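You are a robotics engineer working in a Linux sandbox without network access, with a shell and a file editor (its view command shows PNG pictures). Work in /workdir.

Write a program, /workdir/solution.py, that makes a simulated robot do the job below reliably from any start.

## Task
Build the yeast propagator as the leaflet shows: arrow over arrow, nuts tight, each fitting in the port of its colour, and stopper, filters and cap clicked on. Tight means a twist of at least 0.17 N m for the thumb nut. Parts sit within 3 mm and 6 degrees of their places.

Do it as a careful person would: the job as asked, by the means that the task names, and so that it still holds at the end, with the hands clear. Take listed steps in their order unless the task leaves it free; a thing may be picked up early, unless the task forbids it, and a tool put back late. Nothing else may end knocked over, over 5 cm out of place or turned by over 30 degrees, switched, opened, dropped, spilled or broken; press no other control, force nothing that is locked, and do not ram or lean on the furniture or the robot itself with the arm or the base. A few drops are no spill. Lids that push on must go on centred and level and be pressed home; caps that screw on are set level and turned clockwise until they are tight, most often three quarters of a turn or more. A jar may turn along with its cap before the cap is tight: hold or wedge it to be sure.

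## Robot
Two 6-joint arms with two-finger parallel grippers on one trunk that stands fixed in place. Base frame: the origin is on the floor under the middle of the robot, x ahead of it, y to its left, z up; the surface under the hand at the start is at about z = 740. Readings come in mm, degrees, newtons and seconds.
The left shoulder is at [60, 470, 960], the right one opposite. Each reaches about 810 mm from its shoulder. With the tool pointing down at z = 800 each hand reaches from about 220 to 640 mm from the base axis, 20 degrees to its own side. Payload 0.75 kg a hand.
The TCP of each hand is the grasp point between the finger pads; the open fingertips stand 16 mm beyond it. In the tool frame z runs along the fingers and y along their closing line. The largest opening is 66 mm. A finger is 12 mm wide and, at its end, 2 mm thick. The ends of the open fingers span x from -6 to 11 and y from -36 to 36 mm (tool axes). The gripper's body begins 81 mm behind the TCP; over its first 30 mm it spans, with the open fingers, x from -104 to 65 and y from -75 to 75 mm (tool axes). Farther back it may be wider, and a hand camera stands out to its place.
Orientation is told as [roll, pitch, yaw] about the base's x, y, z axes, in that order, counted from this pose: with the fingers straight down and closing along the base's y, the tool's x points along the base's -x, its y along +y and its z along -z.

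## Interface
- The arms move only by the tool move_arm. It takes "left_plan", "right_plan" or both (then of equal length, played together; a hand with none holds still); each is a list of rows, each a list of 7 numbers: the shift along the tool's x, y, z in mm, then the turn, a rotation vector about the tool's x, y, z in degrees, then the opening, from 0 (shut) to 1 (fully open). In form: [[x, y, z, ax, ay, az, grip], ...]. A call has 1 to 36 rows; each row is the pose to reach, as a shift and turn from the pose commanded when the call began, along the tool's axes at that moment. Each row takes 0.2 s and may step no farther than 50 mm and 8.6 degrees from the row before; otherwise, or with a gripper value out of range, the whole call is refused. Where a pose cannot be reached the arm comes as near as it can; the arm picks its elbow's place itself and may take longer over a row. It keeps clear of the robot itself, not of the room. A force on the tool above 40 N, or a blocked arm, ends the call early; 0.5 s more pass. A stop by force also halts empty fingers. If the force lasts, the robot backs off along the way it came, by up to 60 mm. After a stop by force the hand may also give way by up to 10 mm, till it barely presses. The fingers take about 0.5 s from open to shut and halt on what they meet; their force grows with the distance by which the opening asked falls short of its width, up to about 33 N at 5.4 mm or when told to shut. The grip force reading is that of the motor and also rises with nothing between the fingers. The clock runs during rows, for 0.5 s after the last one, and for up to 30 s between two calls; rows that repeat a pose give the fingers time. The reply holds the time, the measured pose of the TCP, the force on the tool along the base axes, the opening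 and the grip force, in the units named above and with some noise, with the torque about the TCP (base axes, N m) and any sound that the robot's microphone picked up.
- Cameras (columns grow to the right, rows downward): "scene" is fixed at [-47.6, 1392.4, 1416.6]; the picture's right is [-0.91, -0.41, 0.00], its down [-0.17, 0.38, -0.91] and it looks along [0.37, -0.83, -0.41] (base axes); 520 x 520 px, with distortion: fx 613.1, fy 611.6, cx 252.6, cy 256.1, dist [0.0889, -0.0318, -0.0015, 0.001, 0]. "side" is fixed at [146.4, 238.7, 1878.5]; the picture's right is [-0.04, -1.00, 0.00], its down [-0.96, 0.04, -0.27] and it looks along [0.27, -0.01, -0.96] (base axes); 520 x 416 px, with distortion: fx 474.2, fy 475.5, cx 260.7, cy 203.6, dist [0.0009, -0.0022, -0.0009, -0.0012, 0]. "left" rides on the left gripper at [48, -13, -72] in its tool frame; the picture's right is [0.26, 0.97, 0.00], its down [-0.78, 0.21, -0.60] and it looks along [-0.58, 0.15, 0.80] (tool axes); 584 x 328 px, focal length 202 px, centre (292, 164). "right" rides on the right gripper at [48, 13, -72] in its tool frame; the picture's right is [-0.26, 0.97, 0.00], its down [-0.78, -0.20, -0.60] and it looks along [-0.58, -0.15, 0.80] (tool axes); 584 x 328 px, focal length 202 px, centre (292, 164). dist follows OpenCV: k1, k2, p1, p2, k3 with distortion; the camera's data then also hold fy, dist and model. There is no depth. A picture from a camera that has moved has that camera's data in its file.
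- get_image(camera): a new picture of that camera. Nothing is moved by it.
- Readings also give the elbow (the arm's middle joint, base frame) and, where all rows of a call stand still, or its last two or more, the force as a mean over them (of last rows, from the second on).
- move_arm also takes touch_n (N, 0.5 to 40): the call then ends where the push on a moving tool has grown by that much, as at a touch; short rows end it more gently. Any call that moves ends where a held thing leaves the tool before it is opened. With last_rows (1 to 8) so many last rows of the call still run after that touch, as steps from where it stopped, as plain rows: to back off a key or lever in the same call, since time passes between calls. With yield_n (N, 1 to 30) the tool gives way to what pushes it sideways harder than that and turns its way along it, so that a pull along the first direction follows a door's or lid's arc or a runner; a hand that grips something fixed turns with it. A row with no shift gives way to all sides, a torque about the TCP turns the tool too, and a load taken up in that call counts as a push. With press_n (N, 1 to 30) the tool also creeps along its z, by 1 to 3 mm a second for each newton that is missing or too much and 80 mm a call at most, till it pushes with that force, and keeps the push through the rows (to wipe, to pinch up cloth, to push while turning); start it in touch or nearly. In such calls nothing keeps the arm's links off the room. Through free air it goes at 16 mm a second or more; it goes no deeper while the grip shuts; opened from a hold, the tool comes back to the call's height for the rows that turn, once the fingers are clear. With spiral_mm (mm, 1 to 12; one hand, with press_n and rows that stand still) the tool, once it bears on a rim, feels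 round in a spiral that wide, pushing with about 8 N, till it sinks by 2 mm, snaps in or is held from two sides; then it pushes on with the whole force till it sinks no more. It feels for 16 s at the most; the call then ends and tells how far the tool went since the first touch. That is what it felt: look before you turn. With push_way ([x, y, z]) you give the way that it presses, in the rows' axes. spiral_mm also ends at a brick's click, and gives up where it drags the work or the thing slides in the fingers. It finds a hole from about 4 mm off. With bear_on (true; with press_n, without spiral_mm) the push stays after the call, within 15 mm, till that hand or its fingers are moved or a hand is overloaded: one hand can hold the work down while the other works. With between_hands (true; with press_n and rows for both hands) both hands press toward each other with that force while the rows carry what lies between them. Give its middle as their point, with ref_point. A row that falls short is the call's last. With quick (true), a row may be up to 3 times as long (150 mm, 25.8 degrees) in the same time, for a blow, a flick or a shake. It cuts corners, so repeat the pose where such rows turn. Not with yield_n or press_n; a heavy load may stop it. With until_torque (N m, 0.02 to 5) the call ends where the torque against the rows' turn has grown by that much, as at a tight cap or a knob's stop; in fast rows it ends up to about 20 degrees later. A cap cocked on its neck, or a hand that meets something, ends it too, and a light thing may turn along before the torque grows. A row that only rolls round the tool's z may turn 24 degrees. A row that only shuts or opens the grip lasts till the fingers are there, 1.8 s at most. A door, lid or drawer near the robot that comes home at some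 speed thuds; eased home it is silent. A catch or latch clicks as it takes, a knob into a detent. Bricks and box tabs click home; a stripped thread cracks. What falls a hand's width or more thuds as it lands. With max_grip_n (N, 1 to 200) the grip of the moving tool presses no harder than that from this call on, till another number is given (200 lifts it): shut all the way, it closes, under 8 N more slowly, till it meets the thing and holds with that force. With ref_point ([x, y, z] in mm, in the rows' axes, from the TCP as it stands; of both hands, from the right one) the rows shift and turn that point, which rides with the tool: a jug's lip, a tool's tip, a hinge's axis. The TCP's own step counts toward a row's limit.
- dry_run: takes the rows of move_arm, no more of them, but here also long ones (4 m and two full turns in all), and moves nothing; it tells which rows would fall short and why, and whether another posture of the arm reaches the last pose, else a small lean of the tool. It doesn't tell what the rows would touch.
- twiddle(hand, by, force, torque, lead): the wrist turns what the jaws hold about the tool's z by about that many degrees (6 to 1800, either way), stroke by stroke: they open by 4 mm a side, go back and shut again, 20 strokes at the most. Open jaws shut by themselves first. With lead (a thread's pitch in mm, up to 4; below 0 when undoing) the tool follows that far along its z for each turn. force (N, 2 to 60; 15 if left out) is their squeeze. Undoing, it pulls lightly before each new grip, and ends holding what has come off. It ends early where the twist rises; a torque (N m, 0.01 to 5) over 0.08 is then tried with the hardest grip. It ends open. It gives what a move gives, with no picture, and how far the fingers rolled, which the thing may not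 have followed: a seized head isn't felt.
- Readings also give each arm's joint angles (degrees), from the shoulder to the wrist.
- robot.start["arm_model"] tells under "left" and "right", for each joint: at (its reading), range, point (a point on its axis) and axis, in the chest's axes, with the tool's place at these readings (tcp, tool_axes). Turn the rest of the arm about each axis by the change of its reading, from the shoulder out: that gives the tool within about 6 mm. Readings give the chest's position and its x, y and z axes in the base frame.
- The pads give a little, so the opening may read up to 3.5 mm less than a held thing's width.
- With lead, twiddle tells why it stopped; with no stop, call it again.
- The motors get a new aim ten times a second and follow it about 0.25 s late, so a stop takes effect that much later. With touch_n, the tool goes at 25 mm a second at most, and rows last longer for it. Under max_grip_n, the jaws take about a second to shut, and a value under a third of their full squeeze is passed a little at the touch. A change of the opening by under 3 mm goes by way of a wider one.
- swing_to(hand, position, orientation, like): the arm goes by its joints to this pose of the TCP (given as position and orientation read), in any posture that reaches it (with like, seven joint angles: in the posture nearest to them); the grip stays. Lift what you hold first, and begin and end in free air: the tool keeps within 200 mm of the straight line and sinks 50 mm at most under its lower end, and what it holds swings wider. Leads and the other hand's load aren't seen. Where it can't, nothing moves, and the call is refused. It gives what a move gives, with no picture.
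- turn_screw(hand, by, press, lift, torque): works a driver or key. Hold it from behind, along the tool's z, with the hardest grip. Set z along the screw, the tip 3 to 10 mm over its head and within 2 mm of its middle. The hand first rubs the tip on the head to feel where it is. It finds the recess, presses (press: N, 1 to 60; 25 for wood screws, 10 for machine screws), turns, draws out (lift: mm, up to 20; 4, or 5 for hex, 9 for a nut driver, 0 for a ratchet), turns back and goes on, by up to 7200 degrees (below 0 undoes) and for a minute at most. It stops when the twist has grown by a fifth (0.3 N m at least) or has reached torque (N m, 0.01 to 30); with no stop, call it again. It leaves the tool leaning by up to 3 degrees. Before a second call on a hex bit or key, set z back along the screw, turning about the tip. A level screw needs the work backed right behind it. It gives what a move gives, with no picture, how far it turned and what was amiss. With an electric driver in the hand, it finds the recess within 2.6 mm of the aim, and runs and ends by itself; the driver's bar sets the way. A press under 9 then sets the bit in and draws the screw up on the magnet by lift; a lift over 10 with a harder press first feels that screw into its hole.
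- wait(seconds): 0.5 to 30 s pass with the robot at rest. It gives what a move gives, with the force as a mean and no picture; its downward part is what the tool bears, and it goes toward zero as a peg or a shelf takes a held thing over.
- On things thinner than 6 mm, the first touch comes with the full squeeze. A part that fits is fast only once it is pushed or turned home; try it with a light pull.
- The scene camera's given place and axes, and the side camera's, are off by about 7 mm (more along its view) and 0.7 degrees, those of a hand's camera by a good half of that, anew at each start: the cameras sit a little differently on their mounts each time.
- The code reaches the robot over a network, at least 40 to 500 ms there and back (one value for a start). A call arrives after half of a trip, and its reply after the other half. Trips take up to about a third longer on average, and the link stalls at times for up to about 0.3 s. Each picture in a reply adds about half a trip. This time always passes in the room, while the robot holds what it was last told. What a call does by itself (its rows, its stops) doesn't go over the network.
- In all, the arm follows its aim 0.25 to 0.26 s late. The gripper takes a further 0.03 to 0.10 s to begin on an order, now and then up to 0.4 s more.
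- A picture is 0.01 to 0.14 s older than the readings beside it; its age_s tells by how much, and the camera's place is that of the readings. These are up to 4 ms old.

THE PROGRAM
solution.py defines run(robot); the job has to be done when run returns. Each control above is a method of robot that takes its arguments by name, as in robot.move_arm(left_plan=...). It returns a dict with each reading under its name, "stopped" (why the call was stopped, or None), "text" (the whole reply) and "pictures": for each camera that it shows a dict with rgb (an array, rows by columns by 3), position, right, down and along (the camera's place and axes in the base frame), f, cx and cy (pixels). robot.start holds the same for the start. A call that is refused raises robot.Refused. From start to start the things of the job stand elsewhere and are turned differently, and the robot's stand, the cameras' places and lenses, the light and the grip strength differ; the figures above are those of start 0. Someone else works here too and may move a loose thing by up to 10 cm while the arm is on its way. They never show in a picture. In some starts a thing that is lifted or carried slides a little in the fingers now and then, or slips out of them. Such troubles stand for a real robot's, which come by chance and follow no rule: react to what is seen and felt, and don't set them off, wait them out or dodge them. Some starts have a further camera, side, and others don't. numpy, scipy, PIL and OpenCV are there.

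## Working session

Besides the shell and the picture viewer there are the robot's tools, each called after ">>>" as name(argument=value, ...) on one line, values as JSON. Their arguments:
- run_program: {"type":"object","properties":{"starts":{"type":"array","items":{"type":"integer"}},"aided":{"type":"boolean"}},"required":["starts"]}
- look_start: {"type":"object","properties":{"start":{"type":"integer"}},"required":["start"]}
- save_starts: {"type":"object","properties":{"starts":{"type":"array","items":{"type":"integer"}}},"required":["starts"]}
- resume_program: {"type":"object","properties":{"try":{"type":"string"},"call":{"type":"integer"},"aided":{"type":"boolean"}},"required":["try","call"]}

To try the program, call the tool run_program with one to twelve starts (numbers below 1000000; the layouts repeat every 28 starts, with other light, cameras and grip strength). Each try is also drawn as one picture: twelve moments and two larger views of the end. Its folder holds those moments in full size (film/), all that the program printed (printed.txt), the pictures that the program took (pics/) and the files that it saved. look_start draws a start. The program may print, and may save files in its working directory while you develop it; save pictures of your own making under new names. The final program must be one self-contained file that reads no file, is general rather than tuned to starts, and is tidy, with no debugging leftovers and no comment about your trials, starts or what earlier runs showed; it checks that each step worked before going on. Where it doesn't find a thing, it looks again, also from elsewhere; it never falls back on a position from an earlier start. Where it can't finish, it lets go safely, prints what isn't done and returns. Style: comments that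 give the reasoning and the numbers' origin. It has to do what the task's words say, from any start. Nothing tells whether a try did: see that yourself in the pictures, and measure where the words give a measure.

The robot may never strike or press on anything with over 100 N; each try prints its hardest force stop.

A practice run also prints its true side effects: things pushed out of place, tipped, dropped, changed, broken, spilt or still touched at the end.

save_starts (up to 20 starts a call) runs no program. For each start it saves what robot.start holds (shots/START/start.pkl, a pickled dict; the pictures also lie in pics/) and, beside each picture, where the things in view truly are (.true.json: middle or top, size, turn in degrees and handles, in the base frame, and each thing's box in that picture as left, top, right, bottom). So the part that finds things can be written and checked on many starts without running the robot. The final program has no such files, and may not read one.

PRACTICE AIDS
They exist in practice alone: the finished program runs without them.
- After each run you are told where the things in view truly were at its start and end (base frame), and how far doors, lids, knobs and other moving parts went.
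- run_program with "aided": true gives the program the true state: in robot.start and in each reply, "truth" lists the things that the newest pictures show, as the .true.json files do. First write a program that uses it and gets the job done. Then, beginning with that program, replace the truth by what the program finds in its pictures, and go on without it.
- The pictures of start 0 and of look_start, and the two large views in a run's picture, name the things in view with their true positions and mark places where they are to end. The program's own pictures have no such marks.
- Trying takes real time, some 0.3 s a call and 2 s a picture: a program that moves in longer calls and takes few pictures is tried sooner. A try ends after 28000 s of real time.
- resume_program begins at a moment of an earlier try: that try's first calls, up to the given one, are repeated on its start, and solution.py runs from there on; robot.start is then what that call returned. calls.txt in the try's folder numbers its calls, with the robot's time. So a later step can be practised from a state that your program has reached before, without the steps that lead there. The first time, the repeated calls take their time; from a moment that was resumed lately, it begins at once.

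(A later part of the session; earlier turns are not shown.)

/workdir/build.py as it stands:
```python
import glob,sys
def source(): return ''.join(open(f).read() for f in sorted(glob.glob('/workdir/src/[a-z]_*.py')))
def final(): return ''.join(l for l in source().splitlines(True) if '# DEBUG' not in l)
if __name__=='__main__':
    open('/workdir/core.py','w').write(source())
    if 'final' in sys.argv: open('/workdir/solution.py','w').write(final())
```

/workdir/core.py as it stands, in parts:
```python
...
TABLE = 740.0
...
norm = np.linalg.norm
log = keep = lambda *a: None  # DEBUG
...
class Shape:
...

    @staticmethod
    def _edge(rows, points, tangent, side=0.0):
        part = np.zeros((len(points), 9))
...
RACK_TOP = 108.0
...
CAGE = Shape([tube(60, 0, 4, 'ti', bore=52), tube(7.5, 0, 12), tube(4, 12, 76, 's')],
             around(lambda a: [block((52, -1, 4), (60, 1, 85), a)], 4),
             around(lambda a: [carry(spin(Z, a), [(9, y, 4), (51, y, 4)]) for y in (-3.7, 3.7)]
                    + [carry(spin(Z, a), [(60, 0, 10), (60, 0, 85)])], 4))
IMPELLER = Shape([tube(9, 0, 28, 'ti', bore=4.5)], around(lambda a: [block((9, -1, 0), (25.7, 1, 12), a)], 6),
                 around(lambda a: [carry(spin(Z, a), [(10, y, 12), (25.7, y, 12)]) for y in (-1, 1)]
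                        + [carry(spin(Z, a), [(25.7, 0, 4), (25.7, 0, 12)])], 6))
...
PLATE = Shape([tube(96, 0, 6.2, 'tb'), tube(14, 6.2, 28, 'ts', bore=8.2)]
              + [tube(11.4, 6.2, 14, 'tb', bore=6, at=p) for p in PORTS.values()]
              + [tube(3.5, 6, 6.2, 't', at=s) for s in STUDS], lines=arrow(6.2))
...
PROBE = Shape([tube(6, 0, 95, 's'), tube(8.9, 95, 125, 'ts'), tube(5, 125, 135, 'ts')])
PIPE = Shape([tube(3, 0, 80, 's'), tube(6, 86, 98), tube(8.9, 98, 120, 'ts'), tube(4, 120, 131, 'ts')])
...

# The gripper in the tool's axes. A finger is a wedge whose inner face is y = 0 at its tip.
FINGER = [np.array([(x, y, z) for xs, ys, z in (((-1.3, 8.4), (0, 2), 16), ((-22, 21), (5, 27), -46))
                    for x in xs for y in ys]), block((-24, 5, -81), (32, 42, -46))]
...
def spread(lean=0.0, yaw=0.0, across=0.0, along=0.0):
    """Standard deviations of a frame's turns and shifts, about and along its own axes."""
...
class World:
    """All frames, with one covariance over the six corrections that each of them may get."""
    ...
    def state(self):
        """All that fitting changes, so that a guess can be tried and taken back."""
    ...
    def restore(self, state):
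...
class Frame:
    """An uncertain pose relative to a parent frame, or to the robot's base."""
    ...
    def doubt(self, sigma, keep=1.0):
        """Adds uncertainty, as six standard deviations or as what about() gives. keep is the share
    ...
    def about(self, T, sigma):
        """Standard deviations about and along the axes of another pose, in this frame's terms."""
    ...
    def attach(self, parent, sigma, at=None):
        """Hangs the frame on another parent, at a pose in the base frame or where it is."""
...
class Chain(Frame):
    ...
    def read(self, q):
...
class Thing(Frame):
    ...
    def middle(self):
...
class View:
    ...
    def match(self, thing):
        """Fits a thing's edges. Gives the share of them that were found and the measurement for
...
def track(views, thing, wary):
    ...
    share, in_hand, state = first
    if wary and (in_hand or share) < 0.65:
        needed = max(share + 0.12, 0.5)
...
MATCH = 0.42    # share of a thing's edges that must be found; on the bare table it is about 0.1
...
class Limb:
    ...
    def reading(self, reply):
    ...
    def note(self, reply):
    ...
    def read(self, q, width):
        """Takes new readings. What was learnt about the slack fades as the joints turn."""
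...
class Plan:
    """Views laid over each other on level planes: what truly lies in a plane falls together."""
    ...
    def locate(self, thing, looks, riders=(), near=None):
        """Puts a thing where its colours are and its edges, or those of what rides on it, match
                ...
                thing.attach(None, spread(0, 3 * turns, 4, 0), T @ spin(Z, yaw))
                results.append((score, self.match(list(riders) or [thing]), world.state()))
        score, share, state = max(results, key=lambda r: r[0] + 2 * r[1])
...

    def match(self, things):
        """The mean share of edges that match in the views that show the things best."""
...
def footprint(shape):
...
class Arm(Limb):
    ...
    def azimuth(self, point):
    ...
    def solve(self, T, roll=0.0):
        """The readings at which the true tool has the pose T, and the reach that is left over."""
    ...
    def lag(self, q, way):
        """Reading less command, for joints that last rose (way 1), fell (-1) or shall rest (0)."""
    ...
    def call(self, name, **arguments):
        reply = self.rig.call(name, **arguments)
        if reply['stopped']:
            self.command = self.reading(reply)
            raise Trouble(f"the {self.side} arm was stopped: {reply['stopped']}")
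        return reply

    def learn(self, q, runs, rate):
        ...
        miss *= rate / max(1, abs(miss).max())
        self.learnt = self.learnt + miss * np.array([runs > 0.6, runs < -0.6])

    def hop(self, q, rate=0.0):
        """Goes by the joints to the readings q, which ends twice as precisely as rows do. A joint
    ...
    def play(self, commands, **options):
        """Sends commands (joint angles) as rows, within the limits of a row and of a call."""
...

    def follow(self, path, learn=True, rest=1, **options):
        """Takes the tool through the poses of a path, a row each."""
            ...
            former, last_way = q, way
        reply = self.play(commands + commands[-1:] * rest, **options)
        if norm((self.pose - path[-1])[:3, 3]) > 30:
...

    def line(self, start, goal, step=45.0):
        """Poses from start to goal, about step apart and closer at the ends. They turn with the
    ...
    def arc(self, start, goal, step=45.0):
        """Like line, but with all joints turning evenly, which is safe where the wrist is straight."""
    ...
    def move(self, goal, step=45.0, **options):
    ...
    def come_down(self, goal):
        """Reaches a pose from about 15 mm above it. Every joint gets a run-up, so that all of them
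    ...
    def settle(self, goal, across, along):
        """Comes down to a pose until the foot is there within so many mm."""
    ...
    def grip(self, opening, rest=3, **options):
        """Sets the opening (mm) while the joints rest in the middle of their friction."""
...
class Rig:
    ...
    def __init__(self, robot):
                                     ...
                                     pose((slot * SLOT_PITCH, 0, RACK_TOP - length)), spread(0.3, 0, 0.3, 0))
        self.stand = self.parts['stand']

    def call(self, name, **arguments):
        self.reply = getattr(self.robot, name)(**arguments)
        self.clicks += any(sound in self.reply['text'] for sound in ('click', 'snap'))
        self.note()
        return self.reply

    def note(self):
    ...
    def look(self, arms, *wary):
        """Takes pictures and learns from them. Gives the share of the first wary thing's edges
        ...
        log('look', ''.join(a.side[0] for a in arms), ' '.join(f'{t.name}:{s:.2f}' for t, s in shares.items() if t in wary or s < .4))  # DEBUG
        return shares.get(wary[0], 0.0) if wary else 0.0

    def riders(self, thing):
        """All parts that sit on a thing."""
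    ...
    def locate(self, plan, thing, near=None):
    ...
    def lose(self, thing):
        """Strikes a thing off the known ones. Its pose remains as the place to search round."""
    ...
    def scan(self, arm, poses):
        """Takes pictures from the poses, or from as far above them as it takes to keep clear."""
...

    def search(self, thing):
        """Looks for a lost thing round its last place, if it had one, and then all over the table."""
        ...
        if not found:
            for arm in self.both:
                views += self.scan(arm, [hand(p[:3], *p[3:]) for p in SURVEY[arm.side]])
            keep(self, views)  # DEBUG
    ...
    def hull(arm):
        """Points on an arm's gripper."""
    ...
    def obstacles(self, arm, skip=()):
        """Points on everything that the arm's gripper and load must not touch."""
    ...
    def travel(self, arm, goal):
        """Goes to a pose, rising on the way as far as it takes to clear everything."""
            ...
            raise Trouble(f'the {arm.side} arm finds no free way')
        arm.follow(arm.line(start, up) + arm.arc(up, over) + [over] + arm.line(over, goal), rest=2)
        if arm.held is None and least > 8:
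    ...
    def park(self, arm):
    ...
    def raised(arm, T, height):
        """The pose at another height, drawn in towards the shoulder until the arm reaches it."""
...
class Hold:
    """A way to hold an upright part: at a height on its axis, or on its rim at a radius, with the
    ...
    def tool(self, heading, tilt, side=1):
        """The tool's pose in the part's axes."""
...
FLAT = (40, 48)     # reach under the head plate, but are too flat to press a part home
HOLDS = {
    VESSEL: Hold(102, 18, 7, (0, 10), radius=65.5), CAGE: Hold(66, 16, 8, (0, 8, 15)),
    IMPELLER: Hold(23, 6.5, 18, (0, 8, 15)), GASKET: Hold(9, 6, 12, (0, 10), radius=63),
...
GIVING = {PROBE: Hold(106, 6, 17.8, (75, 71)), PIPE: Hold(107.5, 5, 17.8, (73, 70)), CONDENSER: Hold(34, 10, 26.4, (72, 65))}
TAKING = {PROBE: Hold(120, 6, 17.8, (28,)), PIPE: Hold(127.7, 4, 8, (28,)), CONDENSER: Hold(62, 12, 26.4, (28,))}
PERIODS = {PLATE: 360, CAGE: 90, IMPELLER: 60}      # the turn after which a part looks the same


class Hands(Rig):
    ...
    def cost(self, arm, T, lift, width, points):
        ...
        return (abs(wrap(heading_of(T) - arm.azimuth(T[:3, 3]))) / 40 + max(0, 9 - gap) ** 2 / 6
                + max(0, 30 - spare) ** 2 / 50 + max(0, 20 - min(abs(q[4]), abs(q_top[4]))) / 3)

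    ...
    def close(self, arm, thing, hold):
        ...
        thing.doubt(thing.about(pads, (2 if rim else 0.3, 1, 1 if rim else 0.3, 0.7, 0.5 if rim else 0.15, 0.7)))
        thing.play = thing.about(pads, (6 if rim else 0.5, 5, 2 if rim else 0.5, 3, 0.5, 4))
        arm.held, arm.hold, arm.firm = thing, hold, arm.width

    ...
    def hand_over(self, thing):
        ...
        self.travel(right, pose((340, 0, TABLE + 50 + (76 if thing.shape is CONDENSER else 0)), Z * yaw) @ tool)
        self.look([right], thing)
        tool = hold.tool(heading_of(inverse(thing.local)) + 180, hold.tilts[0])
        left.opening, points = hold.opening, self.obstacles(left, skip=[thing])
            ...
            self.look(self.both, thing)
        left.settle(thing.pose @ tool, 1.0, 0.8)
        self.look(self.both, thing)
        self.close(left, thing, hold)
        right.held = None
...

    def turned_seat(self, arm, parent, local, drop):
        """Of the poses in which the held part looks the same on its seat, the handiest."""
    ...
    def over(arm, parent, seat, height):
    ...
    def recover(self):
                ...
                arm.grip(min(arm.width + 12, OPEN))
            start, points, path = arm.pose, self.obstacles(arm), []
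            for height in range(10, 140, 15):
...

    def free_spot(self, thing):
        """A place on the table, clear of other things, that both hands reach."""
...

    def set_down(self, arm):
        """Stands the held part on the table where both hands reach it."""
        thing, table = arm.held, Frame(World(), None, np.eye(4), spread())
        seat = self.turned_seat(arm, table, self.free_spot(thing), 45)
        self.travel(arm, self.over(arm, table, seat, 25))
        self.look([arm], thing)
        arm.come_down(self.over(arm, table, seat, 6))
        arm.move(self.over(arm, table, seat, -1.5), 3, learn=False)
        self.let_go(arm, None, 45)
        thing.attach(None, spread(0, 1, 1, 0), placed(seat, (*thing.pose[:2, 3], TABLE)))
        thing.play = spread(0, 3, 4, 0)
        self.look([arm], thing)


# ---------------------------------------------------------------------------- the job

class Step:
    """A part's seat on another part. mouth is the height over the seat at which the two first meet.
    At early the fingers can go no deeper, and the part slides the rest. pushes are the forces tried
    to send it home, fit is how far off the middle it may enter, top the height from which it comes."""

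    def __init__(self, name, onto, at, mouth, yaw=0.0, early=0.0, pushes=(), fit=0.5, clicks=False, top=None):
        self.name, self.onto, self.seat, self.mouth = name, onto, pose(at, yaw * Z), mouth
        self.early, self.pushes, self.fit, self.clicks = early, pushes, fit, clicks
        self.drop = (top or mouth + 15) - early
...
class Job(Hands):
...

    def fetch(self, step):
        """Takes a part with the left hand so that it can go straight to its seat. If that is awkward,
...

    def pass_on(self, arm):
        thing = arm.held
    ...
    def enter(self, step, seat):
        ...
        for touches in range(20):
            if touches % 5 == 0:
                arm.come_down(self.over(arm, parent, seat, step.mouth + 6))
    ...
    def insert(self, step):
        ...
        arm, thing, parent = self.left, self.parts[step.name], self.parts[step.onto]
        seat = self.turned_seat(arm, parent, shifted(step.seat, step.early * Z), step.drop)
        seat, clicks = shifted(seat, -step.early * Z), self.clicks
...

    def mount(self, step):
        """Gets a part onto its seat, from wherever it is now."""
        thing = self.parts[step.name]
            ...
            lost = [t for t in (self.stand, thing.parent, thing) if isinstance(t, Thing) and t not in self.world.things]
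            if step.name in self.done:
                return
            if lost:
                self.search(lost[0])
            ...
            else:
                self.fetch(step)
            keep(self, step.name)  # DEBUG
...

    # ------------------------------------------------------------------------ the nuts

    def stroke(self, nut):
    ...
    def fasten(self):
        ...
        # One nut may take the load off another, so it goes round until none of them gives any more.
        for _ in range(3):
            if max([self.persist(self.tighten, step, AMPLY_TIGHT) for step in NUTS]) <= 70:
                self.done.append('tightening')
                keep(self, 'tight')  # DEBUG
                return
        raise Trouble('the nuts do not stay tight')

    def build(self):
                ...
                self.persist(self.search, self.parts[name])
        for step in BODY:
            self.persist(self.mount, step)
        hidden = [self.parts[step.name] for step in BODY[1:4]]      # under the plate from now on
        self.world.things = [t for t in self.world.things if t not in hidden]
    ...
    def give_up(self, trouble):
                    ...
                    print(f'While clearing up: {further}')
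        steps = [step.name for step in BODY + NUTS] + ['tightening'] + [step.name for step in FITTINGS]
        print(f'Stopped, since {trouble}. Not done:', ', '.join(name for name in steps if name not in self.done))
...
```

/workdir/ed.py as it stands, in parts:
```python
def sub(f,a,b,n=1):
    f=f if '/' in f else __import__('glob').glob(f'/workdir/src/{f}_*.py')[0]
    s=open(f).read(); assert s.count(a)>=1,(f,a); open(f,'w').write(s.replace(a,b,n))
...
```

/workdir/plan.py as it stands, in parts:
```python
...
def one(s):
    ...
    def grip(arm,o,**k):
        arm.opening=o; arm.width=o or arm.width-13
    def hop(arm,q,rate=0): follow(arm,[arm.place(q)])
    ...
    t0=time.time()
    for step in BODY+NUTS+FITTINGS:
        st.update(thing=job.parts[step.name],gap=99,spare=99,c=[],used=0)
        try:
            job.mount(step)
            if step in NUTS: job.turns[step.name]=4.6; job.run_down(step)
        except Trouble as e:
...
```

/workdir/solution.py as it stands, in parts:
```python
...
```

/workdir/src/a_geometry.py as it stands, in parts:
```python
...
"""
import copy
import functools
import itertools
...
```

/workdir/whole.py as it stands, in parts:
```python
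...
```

```bash
cd /workdir; cp -r src src_old2; cat > /tmp/e1.py <<'E'
import sys; sys.path.insert(0,'/workdir')
from ed import *
# --- arm: out of reach, straight wrist, resting
sub('f','''        if reply['stopped']:
            self.command = self.reading(reply)
            raise Trouble(f"the {self.side} arm was stopped: {reply['stopped']}")
''','''        if reply['stopped'] or 'out of reach' in reply['text']:
            self.command = self.reading(reply)      # the robot has dropped the rest of the call
            raise Trouble(f"the {self.side} arm was stopped: {reply['stopped'] or 'out of reach'}")
''')
sub('f','''        self.learnt = self.learnt + miss * np.array([runs > 0.6, runs < -0.6])
''','''        self.learnt = (self.learnt + miss * np.array([runs > 0.6, runs < -0.6])).clip(-2, 2)
''')
between('f','    def follow(self, path','        reply = self.play(commands + commands[-1:]','''    def readings(self, path):
        """The readings along a path that begins near the tool."""
        q = self.chain.q
        return [q := self.solve(T, q[3] + self.chain.offsets[3])[0] for T in path]

    def follow(self, path, learn=True, rest=1, **options):
        """Takes the tool through the poses of a path, a row each."""
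        commands, former, last_way, runs = [], self.chain.q, None, np.zeros(6)
        for q in self.readings(path):
            way = np.sign(q - former) * (abs(q - former) > 0.03)
            if last_way is None:    # first takes up the friction, so that all joints set off together
                commands.append(former - self.lag(former, way))
            elif not way.any():
                way = last_way
            commands.append(q - self.lag(q, way))
            runs = np.where(runs * way < 0, 0, runs) + q - former
            former, last_way = q, way
''')
sub('f','''    def line(self, start, goal''','''    def fly(self, path):
        """Follows a path in free air. Rows can get stuck where the wrist is straight, so there it hops."""
        readings = self.readings(path)
        bends = np.array([q[4] for q in [self.chain.q] + readings])
        straight = (bends[:-1] * bends[1:] < 0) | (np.minimum(abs(bends[:-1]), abs(bends[1:])) < 5)
        for hops, stretch in itertools.groupby(range(len(path)), straight.__getitem__):
            if hops:
                for k in stretch:
                    self.hop(readings[k])
            else:
                self.follow([path[k] for k in stretch], rest=2)

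    def line(self, start, goal''')
sub('g','arm.follow(arm.line(start, up) + arm.arc(up, over) + [over] + arm.line(over, goal), rest=2)','arm.fly(arm.line(start, up) + arm.arc(up, over) + [over] + arm.line(over, goal))')
# --- the held part may turn about its own axis
sub('h','''        thing.play = thing.about(pads, (6 if rim else 0.5, 5, 2 if rim else 0.5, 3, 0.5, 4))
''','''        roll = np.diag(spread(yaw=5 * (thing.shape in PERIODS)))    # a round hub can roll between the pads
        thing.doubt(roll / 3)
        thing.play = np.hstack([thing.about(pads, (6 if rim else 0.5, 5, 2 if rim else 0.5, 3, 0.5, 4)), roll])
''')
sub('c','if wary and (in_hand or share) < 0.65:','if wary and (in_hand or share) < (0.8 if in_hand else 0.65):')
sub('i','if touches % 5 == 0:','if touches % 2 == 0:')
# --- handover
between('h','        self.look([right], thing)\n        tool = hold.tool','        tool = hold.tool','''        right.grip(0)       # rests the joints, which would otherwise creep on for some millimetres
        self.look([right], thing)
''')
between('h','        left.settle(thing.pose @ tool, 1.0, 0.8)','        self.close(left, thing, hold)','''        for _ in range(3):
            left.settle(thing.pose @ tool, 1.0, 0.8)
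            self.look(self.both, thing)
            if norm((left.pose - thing.pose @ tool)[:3, 3]) < 1.7:
                break
''')
sub('h','PIPE: Hold(127.7, 4, 8, (28,))','PIPE: Hold(128, 4, 8, (28,))')
# --- recovery
between('h','            start, points, path = arm.pose, self.obstacles(arm), []','    def free_spot','''            self.rise(arm)

    def rise(self, arm):
        """Lifts a hand straight up until it is well clear, but not into the other hand."""
        start, points, other, path = arm.pose, self.obstacles(arm), self.hull(self.other(arm)), []
        gap = functools.partial(self.clearance, arm, width=arm.width, load=arm.held)
        for height in range(10, 140, 15):
            T = self.raised(arm, start, start[2, 3] + height)
            if gap(T, points=other) < min(15, gap(start, points=other) - 1):
                break
            path.append(T)
            if T[2, 3] > TABLE + 150 and gap(T, points=points) > 20:
                break
        if path:
            arm.follow(path, learn=False)

    def persist(self, action, *arguments):
        """Does an action, and after a trouble goes on from the state that it has left."""
        for troubles in itertools.count():
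            try:
                if troubles:
                    self.recover()
                return action(*arguments)
            except (Trouble, self.robot.Refused) as trouble:
                log('TROUBLE', repr(trouble))  # DEBUG
                if troubles == 5:
                    raise
                print(f'{trouble}; trying again')

''')
sub('h','+ max(0, 30 - spare) ** 2 / 50 +','+ max(0, 45 - spare) ** 2 / 140 +')
E
python /tmp/e1.py && python build.py && grep -h "look lr" runs/03[78]*/log.txt | grep -o "stand:[0-9.]*" | sort | uniq -c | awk '{printf "%s(%s) ",$2,$1}'; echo; grep -h "look lr" runs/03[78]*/log.txt | grep "stand:0.[0-4]" | head -20
```

```text
stand:0.56(2) stand:0.57(15) stand:0.58(11) stand:0.59(15) stand:0.60(16) stand:0.61(23) stand:0.62(24) stand:0.63(28) stand:0.64(20) stand:0.65(32) stand:0.66(19) stand:0.67(19) stand:0.68(14) stand:0.69(4) stand:0.70(12) stand:0.71(15) stand:0.72(10) stand:0.73(16) stand:0.74(19) stand:0.75(14) stand:0.76(8) stand:0.77(3) stand:0.78(9) stand:0.79(5) stand:0.80(7) stand:0.81(4) stand:0.82(4) stand:0.83(3) stand:0.84(1) 
```

```bash
cd /workdir; cat > /tmp/e2.py <<'E'
import sys; sys.path.insert(0,'/workdir')
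from ed import *
sub('g','''        return shares.get(wary[0], 0.0) if wary else 0.0
''','''        if self.stand in wary and shares.get(self.stand, 1) < 0.75 * MATCH:
            self.lose(self.stand)
            raise Trouble('the stand is not where it was')
        return shares.get(wary[0], 0.0)
''')
sub('e','''                results.append((score, self.match(list(riders) or [thing]), world.state()))''',
'''                results.append((score, self.match([t for t in (thing, *riders) if len(t.shape.edges)]), world.state()))''')
between('h','    def turned_seat','    @staticmethod\n    def over','''    def turned_seat(self, arm, parent, seats, drop):
        """Of the poses in which the held part looks the same on one of the seats, the handiest."""
        thing, points = arm.held, self.obstacles(arm)
        seats = [seat @ spin(Z, yaw) for seat in seats for yaw in range(0, 360, PERIODS.get(thing.shape, 10))]
        costs = [self.cost(arm, parent.pose @ seat @ inverse(thing.local), drop, arm.width + 8, points) for seat in seats]
        log('seat', thing.name, min(costs))  # DEBUG
        if min(costs) == np.inf:
            raise Trouble(f'the {arm.side} hand cannot bring the {thing.name} to its place')
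        return seats[np.argmin(costs)]

''')
sub('i','seat = self.turned_seat(arm, parent, shifted(step.seat, step.early * Z), step.drop)','seat = self.turned_seat(arm, parent, [shifted(step.seat, step.early * Z)], step.drop)')
between('h','    def set_down','','''    def set_down(self, arm):
        """Stands the held part on the table where both hands reach it. A slender one is laid flat."""
        thing, table = arm.held, Frame(World(), None, np.eye(4), spread())
        seats = [self.free_spot(thing)]
        if thing.shape in (PROBE, PIPE):
            flat = pose(footprint(thing.shape) * Z, 90 * Y) @ pose(-thing.shape.middle)
            seats = [seats[0] @ spin(Z, yaw) @ flat for yaw in range(0, 360, 30)]
        seat = self.turned_seat(arm, table, seats, 45)
        self.travel(arm, self.over(arm, table, seat, 25))
        self.look([arm], thing)
        arm.come_down(self.over(arm, table, seat, 6))
        arm.move(self.over(arm, table, seat, -1.5), 3, learn=False)
        self.let_go(arm, None, 45)
        thing.attach(None, spread(0, 1, 1, 0), placed(seat, (*thing.pose[:2, 3], seat[2, 3])))
        thing.play = spread(0, 3, 4, 0)
        self.look([arm], thing)

    def lower(self, arm):
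        """The last resort: lowers the held part until it rests on whatever is below, and lets go."""
        height = carry(arm.held.pose, arm.held.shape.skin)[:, 2].min() - TABLE
        with contextlib.suppress(Trouble):      # the stop at the touch
            arm.move(shifted(arm.pose, -height * Z), 10, learn=False, touch_n=12)
        self.let_go(arm, None, 45)
''')
sub('a','import copy\n','import contextlib\nimport copy\n')
between('i','        for arm in self.both:\n            for action in [self.set_down]','        steps = [step.name','''        for arm, action in itertools.product(self.both, (self.set_down, self.lower, self.park)):
            try:
                if arm.held or action == self.park:
                    self.persist(action, arm)
            except (Trouble, self.robot.Refused) as further:
                print(f'While clearing up: {further}')
''')
E
python /tmp/e2.py && python build.py && grep -n "self.look(" src/*.py | cut -c1-140; sed -i 's/    def grip(arm,o,\*\*k):\n        arm.opening=o; arm.width=o or arm.width-13/X/' plan.py; python - <<'E'
s=open('/workdir/plan.py').read()
s=s.replace("arm.opening=o; arm.width=o or arm.width-13","arm.width=o or arm.width-13*bool(arm.opening); arm.opening=o")
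open('/workdir/plan.py','w').write(s)
E
time python plan.py 2>&1 | cut -c1-420
```

```text
src/h_hands.py:95:            if self.look([arm], thing) < MATCH:
src/h_hands.py:101:        self.look([arm], thing)
src/h_hands.py:111:        self.look([right], thing)
src/h_hands.py:119:            self.look(self.both, thing)
src/h_hands.py:122:            self.look(self.both, thing)
src/h_hands.py:129:        self.look(self.both, thing)
src/h_hands.py:229:        self.look([arm], thing)
src/h_hands.py:235:        self.look([arm], thing)
src/i_job.py:83:        if self.look(self.both, thing, parent, self.stand) < MATCH:
src/i_job.py:106:                self.look(self.both, thing)     # it may have slid up in the fingers instead
src/i_job.py:136:            share = self.look(self.both, thing)
src/i_job.py:187:        if self.look([arm], nut, self.stand) < MATCH:
0 t26 rows4294 
1 t24 rows3830 !tempe:linf/0,r12/1,<r12t71>,s0 gap1 sp9
2 t25 rows4685 
3 t26 rows4068 
4 t22 rows4024 
5 t23 rows4179 !acidi:linf/0,r13/1,<r13t71>,s0 gap1 sp26
6 t23 rows4150 
7 t26 rows4914 
8 t23 rows4670 
9 t24 rows4628 
10 t25 rows4626 
11 t23 rows4200 
12 t24 rows4200 
13 t26 rows4775 
14 t24 rows4299 
15 t25 rows4017 
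16 t27 rows4161 
17 t29 rows4383 
18 t27 rows4298 
19 t31 rows4878 
20 t24 rows4042 
21 t28 rows4014 !air filter: neither hand gets at the air filter ['l64/1', 'l33/6', 'rinf/0'] [539. 113.] [515. 253.] [543.  42.] [  0.   0. -84.]
22 t25 rows3698 !tempe:linf/0,r11/1,<r11t71>,s0 gap1 sp13
23 t27 rows4159 
24 t25 rows4077 
25 t31 rows4889 
26 t27 rows4668 
27 t28 rows4755 
real	6m14.428s
user	11m54.387s
sys	0m2.727s
```

```bash
cd /workdir; cat > /tmp/e3.py <<'E'
import sys; sys.path.insert(0,'/workdir')
from ed import *
sub('g',"if self.stand in wary and shares.get(self.stand, 1) < 0.75 * MATCH:","if self.stand in wary and len(arms) == 2 and shares.get(self.stand, 1) < 0.75 * MATCH:")
between('i','    def fetch(self, step):','    def pass_on','''    def relays(self, thing, lift):
        """How either hand could take a part just to pass it on: cost, tool pose, arm and hold."""
        if thing.parent is self.parts['rack']:
            return [(*self.choose(self.right, thing, GIVING[thing.shape], lift), self.right, GIVING[thing.shape])]
        hold, flat = HOLDS[thing.shape], FLAT if thing.shape.size < 40 else ()
        return [(*self.choose(arm, thing, hold, lift, self.free_spot(thing), 45, flat), arm, hold)
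                for arm in self.both if thing.shape not in GIVING]

    def fetch(self, step, aside):
        """Takes a part with the left hand so that it can go straight to its seat. If that is awkward,
        or it shall only go aside, either hand takes it in whatever way it can."""
        thing, left, right = self.parts[step.name], self.left, self.right
        hold = HOLDS[thing.shape]
        lift = RACK_TOP + 12 - thing.local[2, 3] if thing.parent is self.parts['rack'] else 45
        seat = self.parts[step.onto].pose @ shifted(step.seat, step.early * Z)
        if norm(thing.middle - right.pose[:3, 3]) < 330 or thing.middle[1] < 100:
            self.park(right)
        options = [] if aside else [(*self.choose(left, thing, hold, lift, seat, step.drop), left, hold, False)]
        if aside or options[0][0] > (20 if thing is self.passed else 8):
            self.park(left)
            options += [(*relay, True) for relay in self.relays(thing, lift)]
        cost, tool, arm, hold, passing = min(options, key=lambda option: option[0] + 4 * option[4])
        if cost > 30:       # the gripper would stand some millimetres inside another thing
            raise Trouble(f'neither hand gets at the {thing.name}')
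        self.passing = passing and arm is left
        self.take(arm, thing, hold, tool, lift)

''')
sub('i','''    def mount(self, step):
        """Gets a part onto its seat, from wherever it is now."""''','''    def mount(self, step, aside=False):
        """Gets a part onto its seat, or only aside to a free spot, from wherever it is now."""''')
sub('i','''            if step.name in self.done:
                return
            if lost:''','''            if step.name in self.done or aside and thing is self.passed:
                return
            if lost:''')
sub('i','self.fetch(step)','self.fetch(step, aside)')
sub('i','''    # ------------------------------------------------------------------------ the nuts
''','''    def boxed_in(self):
        """Plays the job through in the mind, to see which small parts the rest would bar the way to."""
        state, steps = self.world.state(), []
        for step in BODY + NUTS + FITTINGS:
            thing, parent = self.parts[step.name], self.parts[step.onto]
            if thing.parent is None and thing.shape.size < 40 and min(way[0] for way in self.relays(thing, 45)) > 9:
                steps.append(step)
            thing.attach(parent, spread(), parent.pose @ step.seat)
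        self.world.restore(state)
        return steps

    # ------------------------------------------------------------------------ the nuts
''')
sub('i','''        for step in BODY:
            self.persist(self.mount, step)
''','''        if not self.done:  # DEBUG
          for step in self.boxed_in(): self.persist(self.mount, step, True)  # DEBUG
        if False:  # DEBUG
          pass  # DEBUG
        for step in BODY:
            self.persist(self.mount, step)
''')
between('i','        if not self.done:  # DEBUG','        for step in BODY:\n','''        for step in self.boxed_in():
            self.persist(self.mount, step, True)
''')
sub('i','''        state, steps = self.world.state(), []
''','''        if self.done: return []  # DEBUG
        state, steps = self.world.state(), []
''')
s=open('/workdir/plan.py').read()
s=s.replace("""    for step in BODY+NUTS+FITTINGS:
        st.update""","""    st.update(c=[]); boxed=job.boxed_in()
    if boxed: out.append('!boxed '+str([b.name for b in boxed]))
    for step,aside in [(b,True) for b in boxed]+[(b,False) for b in BODY+NUTS+FITTINGS]:
        st.update""").replace("job.mount(step)\n            if step in NUTS:","job.mount(step,aside)\n            if step in NUTS and not aside:")
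open('/workdir/plan.py','w').write(s)
E
python /tmp/e3.py && python build.py && time python plan.py -h 21 3 8 13 17 20 2>&1 | cut -c1-520;  python plan.py 21 | cut -c1-500
```

```text
21 t37 rows4258 !boxed ['air filter']
3 t34 rows4208 
8 t32 rows4807 
13 t39 rows4771 
17 t33 rows4418 
20 t30 rows4032 
21 t35 rows4258 !boxed ['air filter']
real	1m46.973s
user	3m22.556s
sys	0m1.140s
```

```bash
cd /workdir; cat > /tmp/e4.py <<'E'
import sys; sys.path.insert(0,'/workdir')
from ed import *
between('g','    def search(self, thing):','        self.note()\n        if not found:\n            for arm','''    def search(self, thing, seats=()):
        """Looks for a lost thing round its last place, if it had one, and then all over the table.
        seats are the places on other things, as parent and pose, that it may have dropped into."""
        last, views = thing.pose[:3, 3], []
        if last.any():
            arm = self.left if last[1] > 120 else self.right
            headings = arm.azimuth(last) + np.array([-60, 0, 60])
            views = self.scan(arm, [hand(last * (1, 1, 0) - polar(50, h, -1000), h) for h in headings])
            keep(self, views)  # DEBUG
        plan = Plan(views)
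        seats = [(parent, seat) for parent, seat in seats if norm((parent.pose @ seat)[:2, 3] - last[:2]) < 25]
        found = views and (any(plan.confirm(thing, *seat) for seat in seats) or self.locate(plan, thing, last))
''')
sub('e','''    def match(self, things):''','''    def confirm(self, thing, parent, seat):
        """Tells whether a lost thing is in a seat, and if so puts it there."""
        world, start = thing.world, thing.world.state()
        world.things.append(thing)
        thing.attach(parent, spread(0.5, 15 * (thing.shape in PERIODS), 0.5, 1.5), parent.pose @ seat)
        if self.match([thing]) > MATCH + 0.1:
            thing.play = spread(1, 0, 1, 1)
            return True
        world.things.pop()
        world.restore(start)
        return False

    def match(self, things):''')
sub('h',"PERIODS = {PLATE: 360, CAGE: 90, IMPELLER: 60}      # the turn after which a part looks the same\n","")
sub('b',"\n# The gripper in the tool's axes.","PERIODS = {PLATE: 360, CAGE: 90, IMPELLER: 60}      # the turn after which a part looks the same\n\n# The gripper in the tool's axes.")
sub('g','''        self.stand = self.parts['stand']
''','''        self.stand = self.parts['stand']
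        self.slots = {thing: [(thing.parent, thing.local)] for thing in self.riders(self.parts['rack'])}
''')
sub('i','''            if lost:
                self.search(lost[0])
''','''            if thing in lost[:1]:
                self.search(thing, [(parent, step.seat)] + self.slots.get(thing, []))
                if thing.parent is parent and not step.clicks and abs(self.offset(thing, parent, step.seat)[2, 3]) < 3:
                    self.done.append(step.name)
            elif lost:
                self.search(lost[0])
''')
sub('i','''from wherever it is now."""
        thing = self.parts[step.name]
''','''from wherever it is now."""
        thing, parent = self.parts[step.name], self.parts[step.onto]
''')
E
python /tmp/e4.py && python build.py && python plan.py 21 | cut -c1-500; sed -n '/def mount/,/def boxed_in/p' src/i_job.py; cp whole.py solution.py
```

```text
21 t34 rows4258 !boxed ['air filter']
    def mount(self, step, aside=False):
        """Gets a part onto its seat, or only aside to a free spot, from wherever it is now."""
        thing, parent = self.parts[step.name], self.parts[step.onto]
        for _ in range(8):
            lost = [t for t in (self.stand, thing.parent, thing) if isinstance(t, Thing) and t not in self.world.things]
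            if step.name in self.done or aside and thing is self.passed:
                return
            if thing in lost[:1]:
                self.search(thing, [(parent, step.seat)] + self.slots.get(thing, []))
                if thing.parent is parent and not step.clicks and abs(self.offset(thing, parent, step.seat)[2, 3]) < 3:
                    self.done.append(step.name)
            elif lost:
                self.search(lost[0])
            elif thing is self.right.held:
                self.pass_on(self.right)
            elif thing is self.left.held and self.passing:
                self.pass_on(self.left)
            elif thing is self.left.held:
                self.insert(step)
            else:
                self.fetch(step, aside)
            keep(self, step.name)  # DEBUG
        raise Trouble(f'the {thing.name} does not get to the left hand')

    def boxed_in(self):
```

```bash
cd /workdir; python build.py; cat solution.py; python -c "import core, harness, exp4; print('imports ok')"; ls runs | tail -3
```

```text
import sys; sys.path.insert(0,'/workdir')
import harness, exp4
def run(robot): harness.run(robot,exp4.main)
imports ok
038_start37
038_start38
038_start39
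```

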